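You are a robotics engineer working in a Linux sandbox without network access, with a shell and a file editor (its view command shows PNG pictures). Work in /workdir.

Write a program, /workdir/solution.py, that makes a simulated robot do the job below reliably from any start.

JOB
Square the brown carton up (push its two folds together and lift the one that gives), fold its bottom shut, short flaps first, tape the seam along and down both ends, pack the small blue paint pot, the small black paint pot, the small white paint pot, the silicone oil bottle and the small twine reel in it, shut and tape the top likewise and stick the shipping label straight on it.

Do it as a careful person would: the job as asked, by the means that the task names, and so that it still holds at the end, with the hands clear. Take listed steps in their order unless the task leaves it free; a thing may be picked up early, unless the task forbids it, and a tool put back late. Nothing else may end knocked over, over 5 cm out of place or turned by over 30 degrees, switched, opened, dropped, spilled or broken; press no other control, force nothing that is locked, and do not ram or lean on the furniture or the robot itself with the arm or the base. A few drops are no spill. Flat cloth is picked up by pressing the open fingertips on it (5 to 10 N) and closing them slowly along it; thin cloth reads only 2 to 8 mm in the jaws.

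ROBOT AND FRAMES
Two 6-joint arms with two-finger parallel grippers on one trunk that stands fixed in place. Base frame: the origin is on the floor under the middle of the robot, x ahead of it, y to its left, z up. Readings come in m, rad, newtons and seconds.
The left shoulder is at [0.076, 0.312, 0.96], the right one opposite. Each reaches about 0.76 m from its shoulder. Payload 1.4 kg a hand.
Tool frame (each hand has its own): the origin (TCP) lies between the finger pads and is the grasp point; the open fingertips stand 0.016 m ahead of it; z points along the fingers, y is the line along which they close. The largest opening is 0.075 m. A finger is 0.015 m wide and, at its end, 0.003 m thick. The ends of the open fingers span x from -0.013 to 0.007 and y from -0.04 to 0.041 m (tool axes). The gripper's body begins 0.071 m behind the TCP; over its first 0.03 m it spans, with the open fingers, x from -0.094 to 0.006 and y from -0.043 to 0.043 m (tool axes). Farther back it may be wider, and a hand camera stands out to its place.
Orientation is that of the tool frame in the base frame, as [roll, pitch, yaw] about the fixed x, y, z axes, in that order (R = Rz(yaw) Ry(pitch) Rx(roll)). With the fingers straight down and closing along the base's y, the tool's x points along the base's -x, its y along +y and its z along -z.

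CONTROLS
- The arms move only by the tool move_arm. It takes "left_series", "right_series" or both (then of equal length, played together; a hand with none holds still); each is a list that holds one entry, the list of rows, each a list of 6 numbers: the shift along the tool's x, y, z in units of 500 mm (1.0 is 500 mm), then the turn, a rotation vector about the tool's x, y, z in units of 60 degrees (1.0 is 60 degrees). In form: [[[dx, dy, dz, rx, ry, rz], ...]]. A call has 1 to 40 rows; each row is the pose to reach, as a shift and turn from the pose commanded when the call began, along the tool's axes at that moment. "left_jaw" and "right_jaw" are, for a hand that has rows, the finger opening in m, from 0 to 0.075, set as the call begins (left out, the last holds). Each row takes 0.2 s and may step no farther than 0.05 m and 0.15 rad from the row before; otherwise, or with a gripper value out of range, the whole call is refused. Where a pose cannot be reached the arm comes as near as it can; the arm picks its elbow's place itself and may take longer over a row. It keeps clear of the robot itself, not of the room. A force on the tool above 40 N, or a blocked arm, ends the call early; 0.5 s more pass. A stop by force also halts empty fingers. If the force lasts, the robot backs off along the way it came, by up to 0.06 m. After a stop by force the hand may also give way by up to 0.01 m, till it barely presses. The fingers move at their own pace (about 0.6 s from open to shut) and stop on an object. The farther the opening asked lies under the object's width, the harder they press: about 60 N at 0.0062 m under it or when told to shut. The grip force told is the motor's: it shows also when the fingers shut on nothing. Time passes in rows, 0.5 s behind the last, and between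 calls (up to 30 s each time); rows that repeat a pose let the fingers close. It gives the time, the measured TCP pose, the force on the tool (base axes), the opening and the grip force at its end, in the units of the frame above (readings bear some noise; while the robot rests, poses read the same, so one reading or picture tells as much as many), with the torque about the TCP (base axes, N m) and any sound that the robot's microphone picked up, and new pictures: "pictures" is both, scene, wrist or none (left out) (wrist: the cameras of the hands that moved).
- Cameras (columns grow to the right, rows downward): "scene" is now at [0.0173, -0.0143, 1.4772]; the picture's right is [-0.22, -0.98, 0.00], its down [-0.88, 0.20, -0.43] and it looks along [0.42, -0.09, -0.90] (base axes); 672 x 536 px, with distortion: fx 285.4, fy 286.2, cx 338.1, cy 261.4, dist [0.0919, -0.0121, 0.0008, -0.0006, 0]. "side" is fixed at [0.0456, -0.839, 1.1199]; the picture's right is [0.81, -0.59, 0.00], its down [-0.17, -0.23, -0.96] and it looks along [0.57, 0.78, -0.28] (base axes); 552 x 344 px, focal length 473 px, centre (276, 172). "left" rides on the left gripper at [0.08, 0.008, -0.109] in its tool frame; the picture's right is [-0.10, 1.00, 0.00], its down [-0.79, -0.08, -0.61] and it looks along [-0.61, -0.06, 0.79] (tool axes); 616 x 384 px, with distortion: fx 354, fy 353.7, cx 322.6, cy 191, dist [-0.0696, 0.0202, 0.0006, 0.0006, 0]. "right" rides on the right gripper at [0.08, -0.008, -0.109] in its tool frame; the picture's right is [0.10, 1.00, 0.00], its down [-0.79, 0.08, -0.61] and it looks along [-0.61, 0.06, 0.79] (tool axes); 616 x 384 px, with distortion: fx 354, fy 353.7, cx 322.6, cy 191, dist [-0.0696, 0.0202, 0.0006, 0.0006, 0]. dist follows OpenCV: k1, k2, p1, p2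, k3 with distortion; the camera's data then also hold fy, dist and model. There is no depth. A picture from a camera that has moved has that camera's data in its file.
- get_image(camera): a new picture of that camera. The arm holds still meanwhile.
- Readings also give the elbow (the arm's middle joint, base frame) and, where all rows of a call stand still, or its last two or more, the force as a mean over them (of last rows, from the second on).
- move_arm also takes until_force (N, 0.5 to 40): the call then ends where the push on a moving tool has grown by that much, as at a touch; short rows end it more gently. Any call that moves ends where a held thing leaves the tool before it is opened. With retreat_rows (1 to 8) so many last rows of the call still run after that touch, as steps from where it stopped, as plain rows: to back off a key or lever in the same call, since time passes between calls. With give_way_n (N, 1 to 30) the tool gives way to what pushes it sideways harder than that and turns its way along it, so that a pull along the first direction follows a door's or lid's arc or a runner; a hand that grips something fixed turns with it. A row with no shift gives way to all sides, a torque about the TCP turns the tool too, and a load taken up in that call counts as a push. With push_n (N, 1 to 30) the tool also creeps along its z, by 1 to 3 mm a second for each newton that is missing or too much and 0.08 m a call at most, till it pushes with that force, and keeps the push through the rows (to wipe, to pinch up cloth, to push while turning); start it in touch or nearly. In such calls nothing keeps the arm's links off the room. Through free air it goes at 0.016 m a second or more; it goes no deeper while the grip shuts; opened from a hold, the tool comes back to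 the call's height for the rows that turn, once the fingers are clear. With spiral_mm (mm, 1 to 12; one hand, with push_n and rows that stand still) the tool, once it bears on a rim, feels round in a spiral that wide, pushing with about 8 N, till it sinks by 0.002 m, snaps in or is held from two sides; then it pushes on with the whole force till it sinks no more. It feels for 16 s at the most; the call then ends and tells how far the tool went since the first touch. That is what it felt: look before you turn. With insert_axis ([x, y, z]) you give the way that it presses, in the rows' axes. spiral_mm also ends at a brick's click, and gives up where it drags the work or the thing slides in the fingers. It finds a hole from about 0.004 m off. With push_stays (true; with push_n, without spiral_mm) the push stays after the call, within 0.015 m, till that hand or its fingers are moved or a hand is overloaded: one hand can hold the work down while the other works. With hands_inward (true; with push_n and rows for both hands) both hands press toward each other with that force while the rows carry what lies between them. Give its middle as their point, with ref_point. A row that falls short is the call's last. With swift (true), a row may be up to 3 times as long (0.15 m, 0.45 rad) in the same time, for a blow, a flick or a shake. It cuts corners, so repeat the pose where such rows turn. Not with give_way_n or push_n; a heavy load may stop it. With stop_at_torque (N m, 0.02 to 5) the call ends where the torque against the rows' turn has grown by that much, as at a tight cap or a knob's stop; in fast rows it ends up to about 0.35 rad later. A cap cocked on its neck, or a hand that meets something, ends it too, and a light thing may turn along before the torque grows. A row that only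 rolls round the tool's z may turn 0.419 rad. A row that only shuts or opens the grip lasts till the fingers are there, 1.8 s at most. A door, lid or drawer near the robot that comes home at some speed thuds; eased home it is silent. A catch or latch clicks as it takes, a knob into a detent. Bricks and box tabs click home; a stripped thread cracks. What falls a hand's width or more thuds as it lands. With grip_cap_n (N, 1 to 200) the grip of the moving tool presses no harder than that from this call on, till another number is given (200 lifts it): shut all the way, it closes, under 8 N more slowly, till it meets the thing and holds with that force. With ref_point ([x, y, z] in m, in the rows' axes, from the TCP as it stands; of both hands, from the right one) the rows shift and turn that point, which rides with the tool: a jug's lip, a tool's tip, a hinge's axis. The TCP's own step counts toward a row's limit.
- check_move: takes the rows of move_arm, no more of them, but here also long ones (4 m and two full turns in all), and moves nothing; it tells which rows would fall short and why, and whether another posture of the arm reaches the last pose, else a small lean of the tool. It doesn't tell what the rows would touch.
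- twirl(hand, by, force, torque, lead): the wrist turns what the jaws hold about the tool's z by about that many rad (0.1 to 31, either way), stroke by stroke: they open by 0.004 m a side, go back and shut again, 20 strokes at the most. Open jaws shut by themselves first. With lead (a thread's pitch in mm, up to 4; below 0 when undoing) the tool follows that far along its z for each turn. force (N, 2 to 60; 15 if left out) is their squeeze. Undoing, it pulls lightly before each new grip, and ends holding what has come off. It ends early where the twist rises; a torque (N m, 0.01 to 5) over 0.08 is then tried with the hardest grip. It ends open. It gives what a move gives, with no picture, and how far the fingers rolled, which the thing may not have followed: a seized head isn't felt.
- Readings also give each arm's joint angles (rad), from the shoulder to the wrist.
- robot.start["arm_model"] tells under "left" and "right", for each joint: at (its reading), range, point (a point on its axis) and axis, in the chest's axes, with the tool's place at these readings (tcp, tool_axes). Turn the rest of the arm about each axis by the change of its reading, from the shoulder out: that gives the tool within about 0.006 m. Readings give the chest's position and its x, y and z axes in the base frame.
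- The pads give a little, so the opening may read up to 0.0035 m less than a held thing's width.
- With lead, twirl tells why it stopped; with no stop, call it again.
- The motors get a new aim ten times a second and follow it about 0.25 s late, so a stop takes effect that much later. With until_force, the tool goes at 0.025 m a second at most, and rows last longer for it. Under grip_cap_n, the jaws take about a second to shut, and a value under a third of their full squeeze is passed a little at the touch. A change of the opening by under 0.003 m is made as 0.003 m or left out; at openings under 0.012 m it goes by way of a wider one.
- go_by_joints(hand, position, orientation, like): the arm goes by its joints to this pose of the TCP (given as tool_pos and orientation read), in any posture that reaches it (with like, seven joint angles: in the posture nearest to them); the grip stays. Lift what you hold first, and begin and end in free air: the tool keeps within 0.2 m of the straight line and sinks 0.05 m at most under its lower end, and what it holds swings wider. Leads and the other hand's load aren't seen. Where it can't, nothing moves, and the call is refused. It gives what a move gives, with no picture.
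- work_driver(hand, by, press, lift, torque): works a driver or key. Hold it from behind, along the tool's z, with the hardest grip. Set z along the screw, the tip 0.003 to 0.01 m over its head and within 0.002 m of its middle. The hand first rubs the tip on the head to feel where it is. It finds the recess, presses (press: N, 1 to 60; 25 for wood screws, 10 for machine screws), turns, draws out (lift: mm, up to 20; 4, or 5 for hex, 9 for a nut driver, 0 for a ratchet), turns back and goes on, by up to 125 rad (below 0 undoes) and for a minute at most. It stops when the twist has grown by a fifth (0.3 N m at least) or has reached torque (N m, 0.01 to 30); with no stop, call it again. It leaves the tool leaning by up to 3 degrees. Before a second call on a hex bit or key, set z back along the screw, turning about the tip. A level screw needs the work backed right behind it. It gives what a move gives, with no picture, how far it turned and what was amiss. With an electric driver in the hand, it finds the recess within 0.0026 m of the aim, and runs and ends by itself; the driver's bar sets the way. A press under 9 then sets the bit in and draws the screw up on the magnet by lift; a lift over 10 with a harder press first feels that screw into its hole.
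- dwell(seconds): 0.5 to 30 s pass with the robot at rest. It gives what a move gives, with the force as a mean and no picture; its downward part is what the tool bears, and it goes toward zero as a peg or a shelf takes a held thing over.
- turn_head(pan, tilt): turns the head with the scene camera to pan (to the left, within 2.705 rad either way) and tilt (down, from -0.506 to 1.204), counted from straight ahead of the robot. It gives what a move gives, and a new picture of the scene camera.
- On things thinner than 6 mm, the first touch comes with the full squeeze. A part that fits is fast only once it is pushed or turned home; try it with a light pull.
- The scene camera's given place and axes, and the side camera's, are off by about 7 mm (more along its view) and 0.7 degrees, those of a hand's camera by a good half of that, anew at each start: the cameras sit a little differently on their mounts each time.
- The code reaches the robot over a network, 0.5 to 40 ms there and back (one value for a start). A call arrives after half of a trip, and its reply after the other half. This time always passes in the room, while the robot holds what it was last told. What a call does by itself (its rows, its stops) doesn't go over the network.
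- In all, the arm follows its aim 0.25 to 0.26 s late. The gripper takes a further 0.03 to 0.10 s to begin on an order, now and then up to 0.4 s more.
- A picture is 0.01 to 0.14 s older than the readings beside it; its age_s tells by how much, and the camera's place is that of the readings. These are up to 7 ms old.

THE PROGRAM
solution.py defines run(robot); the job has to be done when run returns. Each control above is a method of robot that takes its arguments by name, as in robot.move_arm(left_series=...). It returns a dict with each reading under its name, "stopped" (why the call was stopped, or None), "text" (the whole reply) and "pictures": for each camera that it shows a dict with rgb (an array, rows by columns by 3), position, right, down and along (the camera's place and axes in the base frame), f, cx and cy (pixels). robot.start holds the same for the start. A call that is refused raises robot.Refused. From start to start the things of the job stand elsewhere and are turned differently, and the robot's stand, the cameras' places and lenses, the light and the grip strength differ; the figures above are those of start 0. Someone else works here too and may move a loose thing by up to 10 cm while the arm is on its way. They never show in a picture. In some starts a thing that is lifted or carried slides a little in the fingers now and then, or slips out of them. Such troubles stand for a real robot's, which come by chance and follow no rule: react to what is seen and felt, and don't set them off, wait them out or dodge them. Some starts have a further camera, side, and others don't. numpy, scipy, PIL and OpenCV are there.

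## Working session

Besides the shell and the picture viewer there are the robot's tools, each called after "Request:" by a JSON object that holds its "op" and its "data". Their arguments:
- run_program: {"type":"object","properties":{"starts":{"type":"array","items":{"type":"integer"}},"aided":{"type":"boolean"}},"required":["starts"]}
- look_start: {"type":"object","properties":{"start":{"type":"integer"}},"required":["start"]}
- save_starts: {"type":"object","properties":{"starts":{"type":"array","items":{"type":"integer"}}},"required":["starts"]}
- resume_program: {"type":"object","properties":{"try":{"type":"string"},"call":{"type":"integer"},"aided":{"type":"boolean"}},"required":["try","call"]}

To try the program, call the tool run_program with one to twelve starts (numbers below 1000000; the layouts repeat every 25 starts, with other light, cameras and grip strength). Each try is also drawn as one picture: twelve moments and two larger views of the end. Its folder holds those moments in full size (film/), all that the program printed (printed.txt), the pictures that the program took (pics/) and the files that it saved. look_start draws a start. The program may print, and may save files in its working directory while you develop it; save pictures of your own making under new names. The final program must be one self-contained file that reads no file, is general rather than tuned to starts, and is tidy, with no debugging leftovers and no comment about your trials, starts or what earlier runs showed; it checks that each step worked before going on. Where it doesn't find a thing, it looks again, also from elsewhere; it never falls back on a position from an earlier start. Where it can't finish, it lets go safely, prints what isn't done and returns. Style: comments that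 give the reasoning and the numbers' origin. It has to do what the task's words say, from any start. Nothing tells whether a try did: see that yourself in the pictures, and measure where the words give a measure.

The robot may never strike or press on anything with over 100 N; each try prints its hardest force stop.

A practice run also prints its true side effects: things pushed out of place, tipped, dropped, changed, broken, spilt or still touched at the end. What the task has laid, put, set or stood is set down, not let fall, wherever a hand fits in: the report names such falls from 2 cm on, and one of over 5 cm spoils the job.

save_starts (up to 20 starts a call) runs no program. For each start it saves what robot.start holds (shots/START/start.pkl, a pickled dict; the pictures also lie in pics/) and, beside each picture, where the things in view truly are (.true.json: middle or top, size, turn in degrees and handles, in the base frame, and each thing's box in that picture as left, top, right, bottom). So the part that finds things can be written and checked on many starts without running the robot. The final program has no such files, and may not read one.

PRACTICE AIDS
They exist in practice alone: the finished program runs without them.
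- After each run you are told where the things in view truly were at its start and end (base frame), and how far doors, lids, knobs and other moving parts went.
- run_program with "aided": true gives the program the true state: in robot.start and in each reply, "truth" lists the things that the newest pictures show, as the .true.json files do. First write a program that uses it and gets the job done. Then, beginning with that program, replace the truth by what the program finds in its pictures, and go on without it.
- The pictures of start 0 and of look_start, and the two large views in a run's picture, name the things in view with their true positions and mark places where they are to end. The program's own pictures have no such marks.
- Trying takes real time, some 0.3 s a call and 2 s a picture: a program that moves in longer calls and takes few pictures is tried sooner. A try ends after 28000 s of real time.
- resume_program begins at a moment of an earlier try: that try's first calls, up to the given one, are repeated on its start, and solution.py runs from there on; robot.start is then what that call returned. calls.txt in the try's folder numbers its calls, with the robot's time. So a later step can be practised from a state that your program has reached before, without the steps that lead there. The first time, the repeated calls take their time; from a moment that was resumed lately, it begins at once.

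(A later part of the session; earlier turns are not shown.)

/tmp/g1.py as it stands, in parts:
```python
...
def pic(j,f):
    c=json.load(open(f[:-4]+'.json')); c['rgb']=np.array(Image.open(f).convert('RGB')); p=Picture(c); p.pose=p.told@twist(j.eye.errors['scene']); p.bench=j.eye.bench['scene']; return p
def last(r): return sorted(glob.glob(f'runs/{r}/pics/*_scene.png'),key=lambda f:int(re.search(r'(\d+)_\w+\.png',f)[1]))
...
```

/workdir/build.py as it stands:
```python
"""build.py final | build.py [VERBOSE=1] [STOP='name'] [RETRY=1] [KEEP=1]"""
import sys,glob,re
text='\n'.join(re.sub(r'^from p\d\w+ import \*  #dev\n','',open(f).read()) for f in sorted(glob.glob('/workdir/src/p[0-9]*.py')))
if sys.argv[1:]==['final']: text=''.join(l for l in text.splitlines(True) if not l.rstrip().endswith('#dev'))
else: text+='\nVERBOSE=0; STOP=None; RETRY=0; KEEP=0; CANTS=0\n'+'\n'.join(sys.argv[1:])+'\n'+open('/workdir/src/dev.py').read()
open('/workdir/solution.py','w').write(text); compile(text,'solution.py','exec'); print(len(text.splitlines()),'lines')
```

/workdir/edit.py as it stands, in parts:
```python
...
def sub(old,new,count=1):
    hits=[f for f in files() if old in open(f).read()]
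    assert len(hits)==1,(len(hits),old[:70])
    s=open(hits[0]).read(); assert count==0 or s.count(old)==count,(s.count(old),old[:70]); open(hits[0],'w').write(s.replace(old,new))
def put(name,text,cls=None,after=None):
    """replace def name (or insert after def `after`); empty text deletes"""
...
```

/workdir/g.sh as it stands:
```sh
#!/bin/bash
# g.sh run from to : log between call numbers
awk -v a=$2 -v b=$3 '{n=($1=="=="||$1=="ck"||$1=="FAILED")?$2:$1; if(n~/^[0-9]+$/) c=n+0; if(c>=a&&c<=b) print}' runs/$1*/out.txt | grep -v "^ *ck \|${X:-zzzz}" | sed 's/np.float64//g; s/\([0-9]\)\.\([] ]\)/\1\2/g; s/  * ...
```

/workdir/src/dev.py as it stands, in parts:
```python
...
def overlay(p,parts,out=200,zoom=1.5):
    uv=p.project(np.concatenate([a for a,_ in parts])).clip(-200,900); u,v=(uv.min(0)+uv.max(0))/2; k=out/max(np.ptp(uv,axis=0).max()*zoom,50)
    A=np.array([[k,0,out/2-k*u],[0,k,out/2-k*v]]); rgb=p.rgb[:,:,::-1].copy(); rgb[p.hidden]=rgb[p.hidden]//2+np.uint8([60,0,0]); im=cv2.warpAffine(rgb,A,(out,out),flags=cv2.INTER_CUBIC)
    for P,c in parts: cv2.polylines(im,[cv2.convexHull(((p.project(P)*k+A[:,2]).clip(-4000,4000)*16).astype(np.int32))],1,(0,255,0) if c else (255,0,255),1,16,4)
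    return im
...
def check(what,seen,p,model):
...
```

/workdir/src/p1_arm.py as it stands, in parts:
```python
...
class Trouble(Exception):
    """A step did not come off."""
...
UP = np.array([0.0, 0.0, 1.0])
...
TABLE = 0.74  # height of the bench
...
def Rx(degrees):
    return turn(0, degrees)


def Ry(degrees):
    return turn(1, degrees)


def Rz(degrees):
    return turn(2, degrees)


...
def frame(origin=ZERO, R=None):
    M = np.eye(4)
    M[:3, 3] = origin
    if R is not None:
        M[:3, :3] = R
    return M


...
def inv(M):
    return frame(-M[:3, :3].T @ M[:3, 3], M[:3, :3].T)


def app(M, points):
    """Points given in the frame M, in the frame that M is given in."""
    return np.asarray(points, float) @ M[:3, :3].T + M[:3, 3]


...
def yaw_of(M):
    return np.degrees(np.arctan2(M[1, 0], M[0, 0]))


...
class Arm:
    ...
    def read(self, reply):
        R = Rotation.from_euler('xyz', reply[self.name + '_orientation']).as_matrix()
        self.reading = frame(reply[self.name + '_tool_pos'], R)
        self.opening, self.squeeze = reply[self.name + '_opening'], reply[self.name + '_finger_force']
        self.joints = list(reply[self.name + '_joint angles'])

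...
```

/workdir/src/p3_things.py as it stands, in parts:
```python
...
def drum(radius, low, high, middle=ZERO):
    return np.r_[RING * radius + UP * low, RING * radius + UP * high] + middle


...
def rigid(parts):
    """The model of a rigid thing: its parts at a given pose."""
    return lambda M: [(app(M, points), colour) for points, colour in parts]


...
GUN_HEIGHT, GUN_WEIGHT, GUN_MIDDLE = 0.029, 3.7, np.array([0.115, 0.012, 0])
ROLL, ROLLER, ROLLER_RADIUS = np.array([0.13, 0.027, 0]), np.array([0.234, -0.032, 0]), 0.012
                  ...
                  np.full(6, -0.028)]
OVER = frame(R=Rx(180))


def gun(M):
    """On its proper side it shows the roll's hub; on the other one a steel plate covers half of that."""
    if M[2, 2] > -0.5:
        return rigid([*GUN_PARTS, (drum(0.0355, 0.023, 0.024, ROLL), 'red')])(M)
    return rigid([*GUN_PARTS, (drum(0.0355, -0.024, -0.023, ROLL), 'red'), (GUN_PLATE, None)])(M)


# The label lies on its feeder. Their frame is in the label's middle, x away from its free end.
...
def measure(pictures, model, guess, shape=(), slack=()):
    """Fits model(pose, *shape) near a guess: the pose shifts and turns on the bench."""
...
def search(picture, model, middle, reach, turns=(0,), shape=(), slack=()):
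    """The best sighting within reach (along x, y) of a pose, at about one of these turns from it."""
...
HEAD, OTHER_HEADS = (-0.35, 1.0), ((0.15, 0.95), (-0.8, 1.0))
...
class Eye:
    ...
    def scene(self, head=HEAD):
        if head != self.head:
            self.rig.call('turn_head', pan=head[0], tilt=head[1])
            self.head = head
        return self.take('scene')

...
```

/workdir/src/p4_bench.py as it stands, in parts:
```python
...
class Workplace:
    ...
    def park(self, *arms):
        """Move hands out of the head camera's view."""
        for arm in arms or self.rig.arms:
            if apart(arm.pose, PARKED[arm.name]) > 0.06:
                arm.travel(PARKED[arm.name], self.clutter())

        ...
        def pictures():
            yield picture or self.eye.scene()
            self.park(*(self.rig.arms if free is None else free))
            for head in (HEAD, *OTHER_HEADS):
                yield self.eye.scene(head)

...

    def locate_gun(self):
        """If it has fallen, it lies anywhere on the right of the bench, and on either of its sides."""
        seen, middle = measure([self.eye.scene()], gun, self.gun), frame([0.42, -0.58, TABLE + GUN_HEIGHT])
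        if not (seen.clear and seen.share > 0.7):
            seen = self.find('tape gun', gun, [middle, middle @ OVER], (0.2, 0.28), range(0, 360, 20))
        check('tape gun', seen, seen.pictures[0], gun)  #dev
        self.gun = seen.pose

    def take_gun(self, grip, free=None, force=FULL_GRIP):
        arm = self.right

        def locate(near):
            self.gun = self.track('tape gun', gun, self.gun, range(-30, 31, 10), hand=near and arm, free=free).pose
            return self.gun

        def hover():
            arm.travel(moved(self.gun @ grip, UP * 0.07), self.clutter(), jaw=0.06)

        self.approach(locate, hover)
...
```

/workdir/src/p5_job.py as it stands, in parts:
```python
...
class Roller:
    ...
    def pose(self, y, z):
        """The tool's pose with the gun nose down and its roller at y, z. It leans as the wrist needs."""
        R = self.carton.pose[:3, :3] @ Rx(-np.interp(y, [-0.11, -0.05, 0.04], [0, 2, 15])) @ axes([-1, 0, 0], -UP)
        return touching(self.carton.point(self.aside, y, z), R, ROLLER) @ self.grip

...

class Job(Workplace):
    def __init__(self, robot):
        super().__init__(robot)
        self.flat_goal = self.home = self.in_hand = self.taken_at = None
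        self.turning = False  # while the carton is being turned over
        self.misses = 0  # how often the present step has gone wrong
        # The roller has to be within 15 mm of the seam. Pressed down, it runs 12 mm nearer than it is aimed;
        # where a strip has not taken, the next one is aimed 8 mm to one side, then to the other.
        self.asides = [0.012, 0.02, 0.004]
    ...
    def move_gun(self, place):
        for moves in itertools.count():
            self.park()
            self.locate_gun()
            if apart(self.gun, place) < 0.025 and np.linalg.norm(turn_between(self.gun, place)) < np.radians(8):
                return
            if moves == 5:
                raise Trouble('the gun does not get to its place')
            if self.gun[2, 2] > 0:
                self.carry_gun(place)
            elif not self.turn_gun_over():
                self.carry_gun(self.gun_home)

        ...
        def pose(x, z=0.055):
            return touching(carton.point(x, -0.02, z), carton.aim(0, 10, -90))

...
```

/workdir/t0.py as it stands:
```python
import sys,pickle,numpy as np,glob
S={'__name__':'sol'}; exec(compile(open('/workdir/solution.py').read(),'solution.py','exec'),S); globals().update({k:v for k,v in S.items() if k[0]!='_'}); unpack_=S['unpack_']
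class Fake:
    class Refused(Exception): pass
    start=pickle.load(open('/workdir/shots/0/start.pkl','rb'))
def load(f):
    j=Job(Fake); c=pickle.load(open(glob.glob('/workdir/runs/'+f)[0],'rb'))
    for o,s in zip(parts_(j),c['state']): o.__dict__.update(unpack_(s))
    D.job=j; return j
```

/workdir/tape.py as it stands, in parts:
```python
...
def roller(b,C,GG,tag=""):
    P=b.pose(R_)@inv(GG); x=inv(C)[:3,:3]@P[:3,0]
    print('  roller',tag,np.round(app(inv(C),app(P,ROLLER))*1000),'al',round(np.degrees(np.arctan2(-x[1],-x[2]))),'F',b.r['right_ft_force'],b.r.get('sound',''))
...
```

```bash
cd /workdir && cat > /tmp/h1.py <<'E'
exec(open('/tmp/g1.py').read().split("if __name__")[0])
ims=[]
for r,ns in (('104',(979,982)),('113',(981,988)),('121',(376,384))):
    row=[]
    fs=last('136_start'+r)
    for f in fs[-12:]:
        c=json.load(open(f[:-4]+'.json'))
        print(r,f[-14:],np.round(c['along'],2))
    # first picture with the head turned right
    for want in (-0.39,-0.17):
        f=min(fs[-14:],key=lambda f:abs(json.load(open(f[:-4]+'.json'))['along'][1]-want))
        im=cv2.imread(f); row.append(im)
    ims.append(np.hstack(row))
cv2.imwrite('v/m.png',np.vstack(ims))
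E
python /tmp/h1.py; df -h /workdir | tail -1
```

```text
104 1017_scene.png [ 0.38 -0.39 -0.84]
104 1018_scene.png [ 0.38 -0.39 -0.84]
104 1019_scene.png [ 0.51 -0.19 -0.84]
104 1020_scene.png [ 0.51 -0.19 -0.84]
104 1023_scene.png [ 0.51 -0.19 -0.84]
104 1025_scene.png [ 0.51 -0.19 -0.84]
104 1038_scene.png [ 0.51 -0.19 -0.84]
104 1039_scene.png [ 0.51 -0.19 -0.84]
104 1043_scene.png [ 0.51 -0.19 -0.84]
104 1044_scene.png [ 0.51 -0.19 -0.84]
104 1047_scene.png [ 0.51 -0.19 -0.84]
104 1049_scene.png [ 0.51 -0.19 -0.84]
113 /991_scene.png [ 0.38 -0.39 -0.84]
113 /992_scene.png [ 0.38 -0.39 -0.84]
113 /995_scene.png [ 0.51 -0.19 -0.84]
113 /996_scene.png [ 0.51 -0.19 -0.84]
113 /997_scene.png [ 0.51 -0.19 -0.84]
113 1001_scene.png [ 0.51 -0.19 -0.84]
113 1002_scene.png [ 0.51 -0.19 -0.84]
113 1003_scene.png [ 0.51 -0.19 -0.84]
113 1004_scene.png [ 0.57  0.09 -0.81]
113 1005_scene.png [ 0.57  0.09 -0.81]
113 1006_scene.png [ 0.38 -0.39 -0.84]
113 1007_scene.png [ 0.38 -0.39 -0.84]
121 /376_scene.png [ 0.38 -0.39 -0.84]
121 /377_scene.png [ 0.38 -0.39 -0.84]
121 /384_scene.png [ 0.51 -0.19 -0.84]
121 /385_scene.png [ 0.51 -0.19 -0.84]
121 /386_scene.png [ 0.51 -0.19 -0.84]
121 /390_scene.png [ 0.51 -0.19 -0.84]
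121 /391_scene.png [ 0.51 -0.19 -0.84]
121 /392_scene.png [ 0.51 -0.19 -0.84]
121 /393_scene.png [ 0.57  0.09 -0.81]
121 /394_scene.png [ 0.57  0.09 -0.81]
121 /395_scene.png [ 0.38 -0.39 -0.84]
121 /396_scene.png [ 0.38 -0.39 -0.84]
/dev/vda        252G   13G   69G  16% /
```

View /workdir/v/m.png

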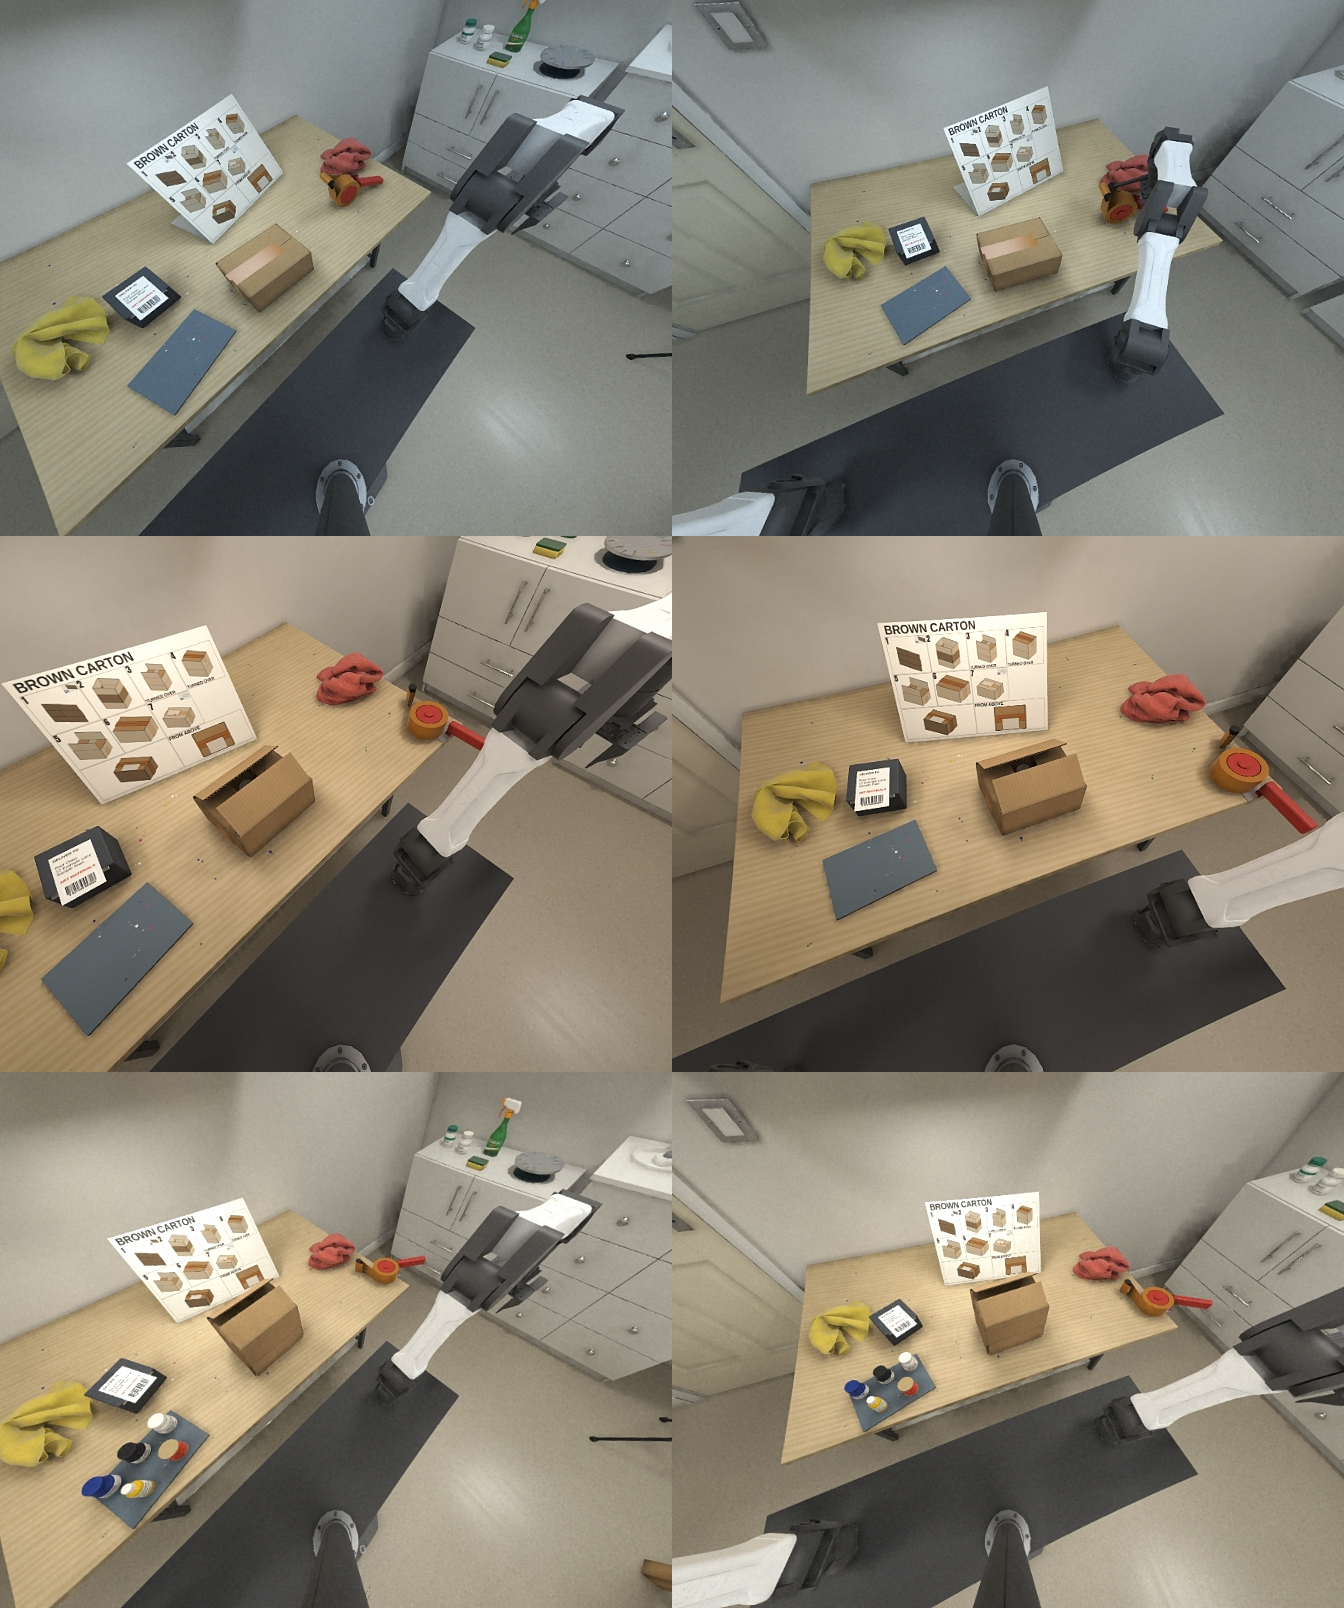

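```bash
cd /workdir && X="lost\|^(\|droop" W=220 ./g.sh 136_start104 930 972 | head -40; ls runs/136_start104/ | grep "^o09[4-9]" | tr '\n' ' '; cat src/dev.py | sed -n 1,117p
```

```text
FAILED 933 ['tape_half:2143', 'travel:461', 'play:515']
 940 C [0.446 -0.222] -4 [94 91 87 89 89] 1.00 0.83 0.6 e 
 flaps [91 87 89 89] bb=90 rb=90 bt=90 ft=90 rt=98
 946 UNSURE tape gun [0.465 -0.73] 61 0.52 0.43 3.2 e 
 947 UNSURE tape gun [0.464 -0.732] 60 0.55 0.43 3.0 e 
 949 UNSURE tape gun [0.461 -0.739] 60 0.44 0.45 2.8 e 
 951 see tape gun [0.471 -0.721] 61 0.63 0.43 2.8 e 
 951 see tape gun [0.471 -0.721] 61 0.63 0.43 2.8 e 
 up (-1, -24, 0, -40) -1.07 [-0.55 0.13]
 carry [0.91 -0.41] [0.395 -0.585] 5 [-0.58 0.13]
 953 see tape gun [0.47 -0.72] 62 0.57 0.41 3.0 e 
 955 UNSURE tape gun [0.47 -0.72] 62 0.00 -0.01 10.0 e [-16 4 -12] -19 
 956 UNSURE tape gun [0.475 -0.756] 89 0.68 0.22 8.4 e [-11 -32 -12] 8 
 958 UNSURE tape gun [0.466 -0.728] 62 0.51 0.44 2.9 e 
 960 UNSURE tape gun [0.47 -0.713] 69 0.41 0.43 2.3 e 
 962 see tape gun [0.47 -0.721] 61 0.62 0.43 2.8 e 
Could not tape the second half of the top seam: the fingers missed the gun's handle.
FAILED 969 ['tape_half:2135', 'move_gun:1719', 'carry_gun:1659', 'take_gun:1424']
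o0940_185.jpg o0944_186.jpg o0944_187.jpg o0946_188.jpg o0947_189.jpg o0949_190.jpg o0951_191.jpg o0951_192.jpg o0953_193.jpg o0955_194.jpg o0956_195.jpg o0958_196.jpg o0960_197.jpg o0962_198.jpg o0976_199.jpg o0980_200.jpg o0980_201.jpg o0982_202.jpg o0983_203.jpg o0985_204.jpg o0987_205.jpg o0987_206.jpg o0989_207.jpg o0991_208.jpg o0992_209.jpg o0994_210.jpg import sys,os,glob,pickle,traceback,time as _time
np.set_printoptions(precision=3,suppress=True,linewidth=220)
class D: n=0; truth={}; new={}; job=None; t=0; k=0; reply={}; pic=0
_call=Rig.call
def call(self,control,**a):
    D.n+=1; r=_call(self,control,**a); D.t=r.get('time',D.t); D.reply=r
    if control in('get_image','turn_head'): D.new={t['name']:t for t in r.get('truth') or []}; D.truth.update(D.new)
    for k in r:
        if k.startswith(('left hand','right hand')): print('    SHORT',D.n,k,str(r[k])[:200])
    if r.get('heard') and not set(str(r['heard']).replace(',',' ').split())<= {'rip'} and VERBOSE: print('    heard',D.n,r['heard'])
    return r
Rig.call=call
def overlay(p,parts,out=200,zoom=1.5):
    uv=p.project(np.concatenate([a for a,_ in parts])).clip(-200,900); u,v=(uv.min(0)+uv.max(0))/2; k=out/max(np.ptp(uv,axis=0).max()*zoom,50)
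    A=np.array([[k,0,out/2-k*u],[0,k,out/2-k*v]]); rgb=p.rgb[:,:,::-1].copy(); rgb[p.hidden]=rgb[p.hidden]//2+np.uint8([60,0,0]); im=cv2.warpAffine(rgb,A,(out,out),flags=cv2.INTER_CUBIC)
    for P,c in parts: cv2.polylines(im,[cv2.convexHull(((p.project(P)*k+A[:,2]).clip(-4000,4000)*16).astype(np.int32))],1,(0,255,0) if c else (255,0,255),1,16,4)
    return im
def keep(p,parts,tag):
    D.k+=1; im=overlay(p,parts,260); cv2.putText(im,f'{D.n} {tag}',(2,12),0,0.4,(0,255,255)); cv2.imwrite(f'o{D.n:04d}_{D.k:03d}.jpg',im)
def flaps():
    return ' '.join(f"{n.split()[2][0]}{n.split()[3][0]}={v['now']:.0f}" for n,v in sorted(D.new.items(),key=lambda x:x[0].split()[::-1]) if 'now' in v and abs(v['now'])>1 and n.split()[2:]not in(['back','wall'],['right','wall']))
def check(what,seen,p,model):
    M=seen.pose; e=''; t=D.new
    try:
        if 'carton' in what:
            c=D.job.carton
            if c is None: v=t['brown carton']; e=((M[:2,3]-v['centre'][:2])*1000).round(),round(wrapped(yaw_of(M)-v['yaw']-90,180))
            else:
                P={n.split()[2]:np.array(v['pivot']) for n,v in t.items() if n.endswith('flap')}; a,b=('left','right') if 'left' in P and 'right' in P else ('front','back'); e=((M[:3,3]-(P[a]+P[b])/2)[:2]*1000).round()
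        elif 'gun' in what: v=t['red tape gun']; e=((M[:3,3]-v['handles'][0])*1000).round(),round(wrapped(yaw_of(M)-v['yaw'],180))
        elif 'label' in what: v=t['shipping label']; e=((M[:3,3]-v['centre'])*1000).round(),round(wrapped(yaw_of(M)-v['yaw']-90,180))
        else: v=[x for n,x in t.items() if what in n][0]; e=((M[:2,3]-v['centre'][:2])*1000).round(),v['tilt']
    except (KeyError,IndexError): pass
    print(f'   {D.n} {"see" if seen.clear else "SURE" if seen.sure else "UNSURE"} {what}',M[:2,3],round(yaw_of(M)),*([seen.shape.round()] if len(seen.shape) else []),f'{seen.share:.2f} {seen.score:.2f} {seen.doubt[:2].max()*1000:.1f}','e',*(e if isinstance(e,tuple) else [e]),flaps() if 'carton' in what else '')
    keep(p,model(M,*seen.shape),what)
    if not seen.clear or KEEP: p.layers={}; pickle.dump((p.__dict__,what,M,seen.shape,t),open(f'see{D.n:04d}_{D.k:03d}.pkl','wb'))
def check_held(x,share,pics,G,G0):
    v=D.truth.get('red tape gun'); print(f'   {D.n} held',(x[:3]*1000).round(),np.degrees(x[3:]).round(1),round(share,2),'roller moved',((app(G,ROLLER)-app(G0,ROLLER))*1000).round(),v and ('e',((G[:3,3]-v['handles'][0])*1000).round(),((app(G,[0.093,0.019,0])-v['centre'])*1000).round()))
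    for p in pics: keep(p,gun(G),'held')
def trace(tag,C,look=True):
    if not VERBOSE: return
    j=D.job; s=''
    for a in j.rig.arms:
        if apart(a.pose,PARKED[a.name])>0.1: s+=f' {a.name[0]} {(app(inv(C)@a.pose,TIP)*1000).round()} o{a.opening*1000:.0f} F{np.round(D.reply.get(a.name+"_ft_force",ZERO))}'
    if look and VERBOSE>1:
        try: j.rig.call('get_image',camera='side')
        except Trouble: j.rig.call('get_image',camera='scene')
        s+=' '+flaps(); v=D.new.get('brown carton')
        if v and not('pack' in D.name or 'label' in D.name): s+=f" c{np.round(v['centre'],3)} t{v.get('tilt')}" 
    for n,v in D.new.items():
        if VERBOSE>1 and look and ('label' in n and 'label' in D.name or D.name[9:] in n and 'pack' in D.name): s+=f" {n[-3:]} {(app(inv(C),v['centre'])*1000).round()} t{v.get('tilt')} y{round(wrapped(v.get('yaw',0)-yaw_of(C),180))}"
    print(f'    {D.n} {tag}{s}')
def pack_(o):
    if isinstance(o,Item): return ('Item',ITEMS.index(o))
    if isinstance(o,(Rig,Eye,Arm)): return ('skip',)
    if isinstance(o,dict): return ('dict',[(pack_(k),pack_(v)) for k,v in o.items()])
    if isinstance(o,list): return ('list',[pack_(v) for v in o])
    if type(o).__name__ in('Standing','Load'): return ('obj',type(o).__name__,pack_(o.__dict__))
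    return ('v',o)
def unpack_(o):
    if o[0]=='Item': return ITEMS[o[1]]
    if o[0]=='dict': return {unpack_(k):unpack_(v) for k,v in o[1] if v[0]!='skip'}
    if o[0]=='list': return [unpack_(v) for v in o[1]]
    if o[0]=='obj': x=object.__new__(globals()[o[1]]); x.__dict__.update(unpack_(o[2])); return x
    return o[1]
def parts_(j): return [j,j.left,j.right,j.eye]
def save_ck(j):
    pickle.dump(dict(t=D.t,n=D.n,i=D.i,name=D.name,tool=list(j.right.reading[:3,3])+list(j.left.reading[:3,3]),state=[pack_(o.__dict__) for o in parts_(j)]),open(f'ck{D.n:04d}.pkl','wb'))
_place=Job.place_carton
def place_carton(self,*a):
    if getattr(D,'name',0): save_ck(self); print('   ck',D.n)
    return _place(self,*a)
Job.place_carton=place_carton
def run(robot):
    sys.stdout=open('out.txt','w',buffering=1); t=robot.start['time']; first=0; t0=_time.time()
    if t>0:
        for f in sorted(glob.glob('/workdir/runs/*/ck*.pkl'))[::-1]:
            c=pickle.load(open(f,'rb'))
            if abs(c['t']-t)<0.3 and np.allclose(c['tool'],robot.start['right_tool_pos']+robot.start['left_tool_pos'],atol=0.0005): break
        else: print('NO CHECKPOINT'); return
        robot.start=dict(robot.start,pictures=pickle.load(open('/workdir/shots/0/start.pkl','rb'))['pictures'])
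    j=D.job=Job(robot)
    if t>0:
        for o,s in zip(parts_(j),c['state']): o.__dict__.update(unpack_(s))
        names=[n for n,_ in j.steps()]; first=names.index(c['name']) if c['name'] in names else c['i']; D.n=c['n']; D.t=t; print('resumed',f)
    for i,(name,step) in enumerate(j.steps()):
        if i<first: continue
        print(f'== {D.n} t{D.t:.0f} ({_time.time()-t0:.0f}s) {name}')
        D.i,D.name=i,name
        if i: save_ck(j)
        if STOP and name in STOP: break
        try:
            if not j.attempt(name,step): print('GAVE UP'); break
        except Exception: print(traceback.format_exc()); break
    else: print(f'== {D.n} t{D.t:.0f} ({_time.time()-t0:.0f}s) DONE')
_send=Rig.send
def send(self,rows,jaw,options):
    r=_send(self,rows,jaw,options)
    for a,Q in rows.items():
        T=Posture(a.side,Q[-1]).tools[0]; d=apart(T,a.reading); e=Q[-1]-angles_for(a.side,a.reading)[0]
        if d>0.1 or r and 'blocked' in r: print(f'    DEV {D.n} {a.name} {d*1000:.0f}mm {np.degrees(np.linalg.norm(turn_between(T,a.reading))):.0f}deg',e.round(2),len(Q),'STOP' if r else '')
    return r
Rig.send=send
def trace_gun(tag):
    if VERBOSE<2: return
    j=D.job; j.rig.call('get_image',camera='scene'); v=D.new.get('red tape gun')
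    if not v: j.rig.call('get_image',camera='right'); v=D.new.get('red tape gun')
    if v and tag in('hanging','swung','touched','down'):
        d=j.right.pose[:3,:3].T@(np.array(v['centre'])-v['handles'][0]); print('   gun',D.n,tag,v['handles'][0],v['centre'],'r',round(np.degrees(np.arctan2(d[0],d[2]))),'tcp',j.right.pose[:3,3],'o',round(j.right.opening*1000,1),'N',j.right.squeeze)
    elif v:
        G=inv(j.right.pose@inv(j.grip)); a,b=app(G,v['handles'][0]),app(G,v['centre']); print('   gun',D.n,tag,(a*1000).round(),(b*1000).round(),'droop',round(np.degrees(np.arctan2(a[2]-b[2],0.093)),1),'o',round(j.right.opening*1000,1),'N',j.right.squeeze,'t',round(D.t))
def true_cant(tag):
    if not CANTS: return
    j=D.job; j.rig.call('get_image',camera='scene'); v=D.new.get('red tape gun')
    if not v: j.rig.call('get_image',camera='right'); v=D.new.get('red tape gun')
    if v:
        d=j.carton.pose[:3,:3].T@(np.array(v['centre'])-v['handles'][0]); print('   cant',D.n,tag,round(np.degrees(np.arctan2(-d[0],-d[2])),1),(d*1000).round(),'read',round(np.degrees(np.arcsin(-(j.carton.pose[:3,:3].T@(j.right.pose@inv(j.grip))[:3,0])[0])),1),np.round(j.right.angles,2))
```

```bash
cd /workdir && cat > /tmp/h2.py <<'E'
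exec(open('/tmp/g1.py').read().split("if __name__")[0])
R='runs/136_start104/pics/'
a=cv2.imread(R+'951_scene.png')[120:230,290:400]; a=cv2.resize(a,(384,384),interpolation=cv2.INTER_CUBIC)
b=cv2.imread(R+'955_right.png')
c=cv2.imread(sorted(glob.glob(R+'9*_side.png'))[-1]) if glob.glob(R+'9*_side.png') else None
cv2.imwrite('v/m.png',np.hstack([a,b]))
E
python /tmp/h2.py
```

```text
[ WARN:0@0.237] global loadsave.cpp:275 findDecoder imread_('runs/136_start104/pics/951_scene.png'): can't open/read file: check file path/integrity
Traceback (most recent call last):
  File "/tmp/h2.py", line 3, in <module>
    a=cv2.imread(R+'951_scene.png')[120:230,290:400]; a=cv2.resize(a,(384,384),interpolation=cv2.INTER_CUBIC)
      ~~~~~~~~~~~~~~~~~~~~~~~~~~~~~^^^^^^^^^^^^^^^^^
TypeError: 'NoneType' object is not subscriptable
```

View /workdir/v/m.png

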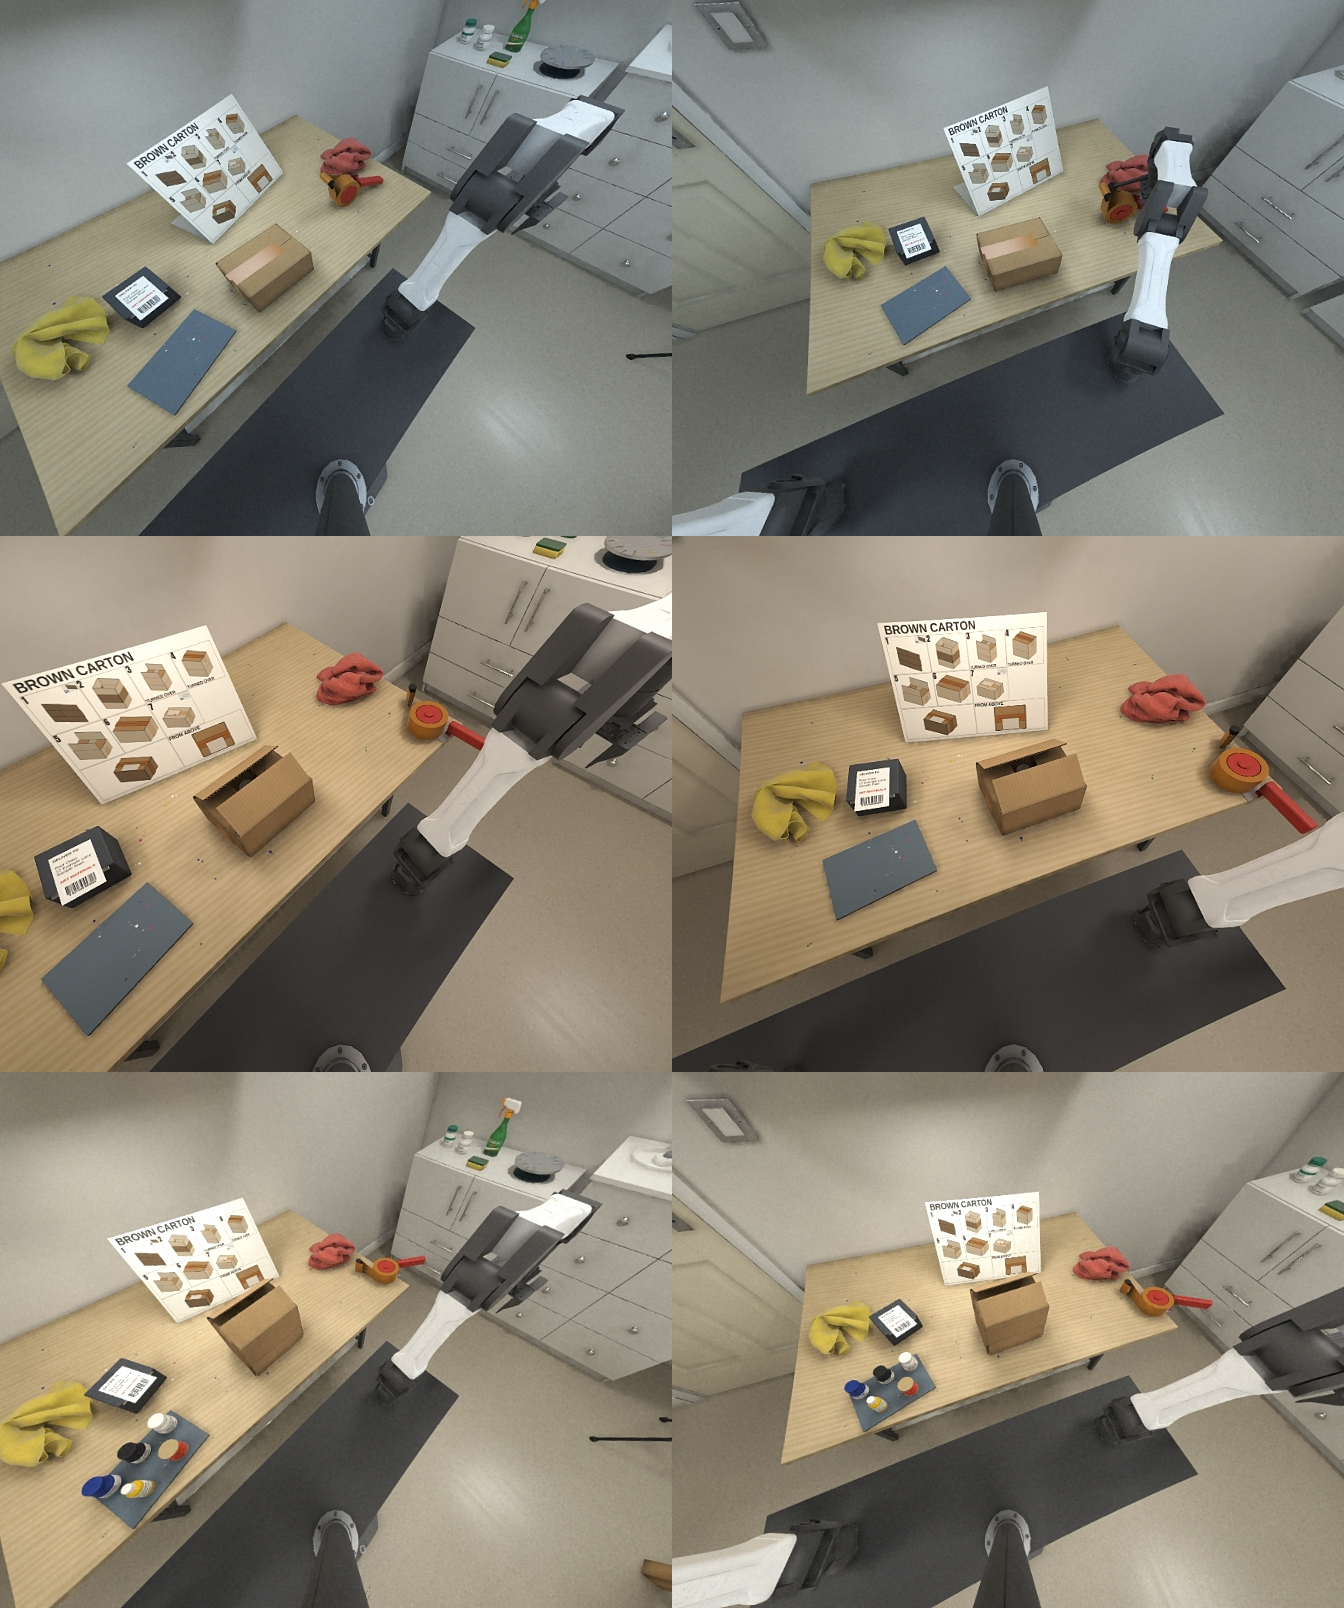

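```bash
cd /workdir && ls runs/136_start104/pics/ | grep png | sort -n | awk -F_ '$1>=940 && $1<=965' | tr '\n' ' '; cat > /tmp/h2.py <<'E'
exec(open('/tmp/g1.py').read().split("if __name__")[0])
R='runs/136_start104/pics/'
a=cv2.imread(R+'1017_scene.png')[120:230,290:400]; a=cv2.resize(a,(384,384),interpolation=cv2.INTER_CUBIC)
f=[f for f in sorted(glob.glob(R+'9[5-6]*_right.png'))][0]; print(f)
b=cv2.imread(f)
cv2.imwrite('v/m.png',np.hstack([a,b]))
E
python /tmp/h2.py
```

```text
941_scene.png 942_scene.png 943_scene.png 945_scene.png 953_scene.png 954_scene.png 956_right.png runs/136_start104/pics/956_right.png
```

View /workdir/v/m.png

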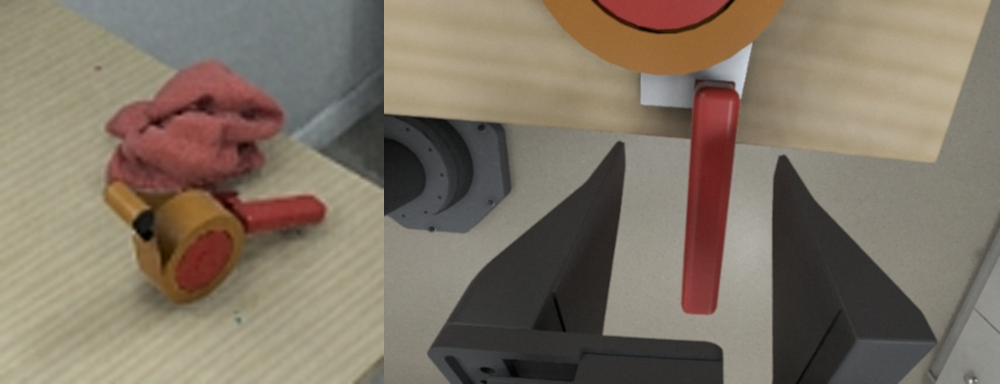

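```bash
cd /workdir && cat edit.py; cat /tmp/g2.py; cat > /tmp/e.py <<'E'
from edit import *
sub('''OVER = frame(R=Rx(180))


def gun(M):
    """On its proper side it shows the roll's hub; on the other one a steel plate covers half of that."""
    if M[2, 2] > -0.5:
''','''OVER = frame(R=Rx(180))
# After a fall it may also lie on its other side, or stand on its handle's end and its roll or its roller.
GUN_ATTITUDES = np.array([frame(), OVER, frame(UP * 0.005, Ry(-20) @ Rx(-90)), frame(UP * -0.011, Ry(-6) @ Rx(90))])
HEAD_PLACE = np.array([0, 0, 1.48])


def gun(M):
    """On its proper side it shows the roll's hub; on the other one a steel plate covers half of that."""
    if app(inv(M), HEAD_PLACE)[2] > 0:
''')
put('locate_gun','''    def locate_gun(self):
        """If it has fallen, it lies anywhere on the right of the bench, and in any attitude."""
        seen = measure([self.eye.scene()], gun, self.gun)
        if not (seen.clear and seen.share > 0.7):
            self.park()
            # Its roll looks much the same at every turn, so that is sought first.
            sightings = []
            for head in (OTHER_HEADS[1], HEAD):
                picture = self.eye.scene(head)
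                roll = search(picture, tape_roll, frame([0.42, -0.64, TABLE + GUN_HEIGHT]), (0.28, 0.32)).pose
                sightings += [search(picture, gun, roll @ frame(R=Rz(by)) @ frame(-ROLL) @ attitude, (0.045, 0.045))
                              for attitude in GUN_ATTITUDES for by in range(0, 360, 20)]
            seen = max(sightings, key=lambda seen: seen.merit)
        check('tape gun', seen, seen.pictures[0], gun)  #dev
        if not seen.sure:
            raise Trouble('the tape gun is not to be seen')
        self.gun = seen.pose
''',cls='Workplace') if False else None
E
PYTHONPATH=. python /tmp/e.py && python build.py VERBOSE=1 RETRY=1 && cat > /tmp/h3.py <<'E'
exec(open('/tmp/g1.py').read().split("if __name__")[0])
def heads(r,want):
    fs=last(r)[-14:]; return min(fs[::-1],key=lambda f:round(abs(json.load(open(f[:-4]+'.json'))['along'][1]-want),2))
roll_model=rigid([(drum(0.053, -0.0245, 0.0245), 'tape'),(drum(0.0355,0.023,0.024),None)])
ims=[]
for r in ('136_start104','136_start113','136_start121','123_start35','123_start45','120_start59'):
    ck=sorted(glob.glob(f'runs/{r}/ck*.pkl'))[-1][5:]; j=load(ck); row=[]
    for want in (-0.39,-0.19):
        f=heads(r,want) if (r,want)!=('136_start104',-0.19) else f'runs/{r}/pics/1019_scene.png'
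        p=pic(j,f); t=time.time()
        mid=frame([0.4,-0.64,TABLE+GUN_HEIGHT])
        s=search(p,roll_model,mid,(0.24,0.32)); t1=time.time()-t
        res=[]; t=time.time()
        for A in GUN_ATTITUDES:
            res.append(search(p,gun,mid@A,(0.24,0.32),range(0,360,20)))
        print(r,f[-14:],'roll',s.pose[:2,3],round(s.share,2),round(s.score,2),round(t1,1),'|',round(time.time()-t,1))
        for q in res: print('     ',q.pose[:2,3],round(yaw_of(q.pose)),round(q.share,2),round(q.score,2),round(q.merit,2),q.sure)
        b=max(res,key=lambda q:q.merit); row.append(overlay(p,gun(b.pose),250))
    ims.append(np.vstack(row))
cv2.imwrite('v/m.png',np.hstack(ims))
E
python /tmp/h3.py
```

```text
"""helpers for editing the sources"""
import re,glob
def files(): return sorted(glob.glob('/workdir/src/*.py'))
def sub(old,new,count=1):
    hits=[f for f in files() if old in open(f).read()]
    assert len(hits)==1,(len(hits),old[:70])
    s=open(hits[0]).read(); assert count==0 or s.count(old)==count,(s.count(old),old[:70]); open(hits[0],'w').write(s.replace(old,new))
def put(name,text,cls=None,after=None):
    """replace def name (or insert after def `after`); empty text deletes"""
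    hits=[]; text=text.lstrip("\n")
    for f in files():
        if f.endswith('dev.py'): continue
        s=open(f).read(); a=s.find(f'class {cls}') if cls else 0
        if a<0: continue
        ind='    ' if (text.startswith(' ') or cls or not text) else ''
        m=re.compile(rf'^(?:{ind}@\w+\n)?{ind}def {after or name}\(',re.M).search(s,a)
        if m:
            e=re.compile(rf'\n\n+(?= {{0,{len(ind)}}}[^ \n])|\n*\Z').search(s,m.end()); hits.append((f,s,m.start(),e))
    assert len(hits)==1,(name,len(hits))
    f,s,a,e=hits[0]; text=text.strip('\n'); gap='\n\n' if text.startswith(' ') else '\n\n\n'
    if after: s=s[:e.start()]+gap+text+s[e.start():]
    elif text: s=s[:a]+text+s[e.start():]
    else: s=s[:a]+s[e.end():]
    open(f,'w').write(s)
exec(open('t0.py').read())
for ck in ('123_start35/ck0532.pkl','123_start45/ck0349.pkl'):
    j=load(ck); print('home',j.gun_home[:2,3],yaw_of(j.gun_home),'rest',j.gun_rest[:2,3],yaw_of(j.gun_rest),'edge',j.edge)
    j.take_gun=lambda *a,**k:None; j.put_gun=lambda p:setattr(j,'gun',p)
    for x,y,h in ((0.439,-0.712,97),(0.454,-0.768,123),(0.35,-0.6,80),(0.4,-0.5,-90),(0.5,-0.6,180),(0.35,-0.55,0)):
        j.gun=frame([x,y,TABLE+GUN_HEIGHT],Rz(h))@OVER; print(x,y,h)
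        for k in range(4):
            if j.turn_gun_over(): break
            j.carry_gun(j.gun_home)
2739 lines
136_start104 1018_scene.png roll [ 0.512 -0.64 ] 0.78 0.41 0.3 | 26.6
      [ 0.486 -0.755] 16 0.36 0.39 0.56 False
      [ 0.478 -0.742] 57 0.66 0.44 0.77 True
      [ 0.466 -0.751] 79 0.96 0.76 1.24 True
      [ 0.469 -0.741] 82 0.74 0.67 1.05 True
136_start104 1019_scene.png roll [ 0.502 -0.646] 0.7 0.42 0.3 | 26.3
      [ 0.594 -0.829] 78 0.27 0.39 0.53 False
      [ 0.474 -0.745] 58 0.57 0.46 0.74 True
      [ 0.464 -0.754] 79 0.95 0.77 1.24 True
      [ 0.466 -0.744] 81 0.73 0.69 1.06 True
136_start113 1007_scene.png roll [ 0.33  -0.746] 1.0 0.8 0.3 | 29.6
      [ 0.2   -0.775] 1 0.89 0.79 1.23 True
      [ 0.2   -0.768] 21 0.63 0.64 0.96 True
      [ 0.199 -0.769] 20 0.51 0.36 0.62 False
      [ 0.202 -0.787] 12 0.45 0.44 0.67 False
136_start113 1003_scene.png roll [ 0.333 -0.747] 0.99 0.85 0.3 | 28.5
      [ 0.204 -0.775] 1 0.98 0.86 1.35 True
      [ 0.204 -0.769] 21 0.69 0.74 1.08 True
      [ 0.203 -0.771] 21 0.62 0.46 0.77 True
      [ 0.208 -0.788] 12 0.58 0.53 0.82 True
136_start121 /396_scene.png roll [ 0.385 -0.763] 0.9 0.77 0.3 | 26.8
      [ 0.335 -0.885] 56 0.98 0.79 1.28 True
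      [ 0.332 -0.884] 78 0.7 0.63 0.98 True
      [ 0.342 -0.863] 78 0.67 0.41 0.74 True
      [ 0.354 -0.86 ] 81 0.7 0.51 0.86 True
136_start121 /392_scene.png roll [ 0.385 -0.767] 0.9 0.79 0.2 | 26.7
      [ 0.336 -0.891] 56 0.99 0.83 1.32 True
      [ 0.337 -0.89 ] 80 0.62 0.62 0.93 True
      [ 0.332 -0.88 ] 64 0.44 0.43 0.64 False
      [ 0.355 -0.863] 81 0.66 0.51 0.84 True
123_start35 /629_scene.png roll [ 0.449 -0.579] 0.65 0.36 0.3 | 27.8
      [ 0.45  -0.711] 78 0.38 0.29 0.48 False
      [ 0.439 -0.712] 97 0.81 0.66 1.06 True
      [ 0.592 -0.562] 163 0.22 0.34 0.45 False
      [ 0.538 -0.661] 117 0.17 0.31 0.4 False
123_start35 /625_scene.png roll [ 0.452 -0.582] 0.63 0.38 0.3 | 28.9
      [ 0.452 -0.714] 78 0.39 0.31 0.5 False
      [ 0.442 -0.715] 97 0.79 0.68 1.08 True
      [ 0.561 -0.621] 138 0.11 0.38 0.44 False
      [ 0.543 -0.67 ] 117 0.14 0.33 0.4 FalseTraceback (most recent call last):
  File "/tmp/h3.py", line 15, in <module>
    res.append(search(p,gun,mid@A,(0.24,0.32),range(0,360,20)))
               ~~~~~~^^^^^^^^^^^^^^^^^^^^^^^^^^^^^^^^^^^^^^^^^
  File "solution.py", line 969, in search
    return max((measure([picture], model, pose, shape, slack) for _, pose in found[:3]), key=lambda seen: seen.merit)
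  File "solution.py", line 969, in <genexpr>
    return max((measure([picture], model, pose, shape, slack) for _, pose in found[:3]), key=lambda seen: seen.merit)
                ~~~~~~~^^^^^^^^^^^^^^^^^^^^^^^^^^^^^^^^^^^^^^
  File "solution.py", line 952, in measure
    x, doubt, share = fit(pictures, parts, [0.01, 0.01, 8, *slack], (0.016, 0.01, 0.006, 0.004))
                      ~~~^^^^^^^^^^^^^^^^^^^^^^^^^^^^^^^^^^^^^^^^^^^^^^^^^^^^^^^^^^^^^^^^^^^^^^^
  File "solution.py", line 773, in fit
    error = errors(x)
  File "solution.py", line 763, in errors
    return np.concatenate([((picture.project(weights @ corners, pose) - pixels) * normals).sum(1)
                                             ~~~~~~~~^~~~~~~~~
ValueError: matmul: Input operand 1 has a mismatch in its core dimension 0, with gufunc signature (n?,k),(k,m?)->(n?,m?) (size 136 is different from 142)
```

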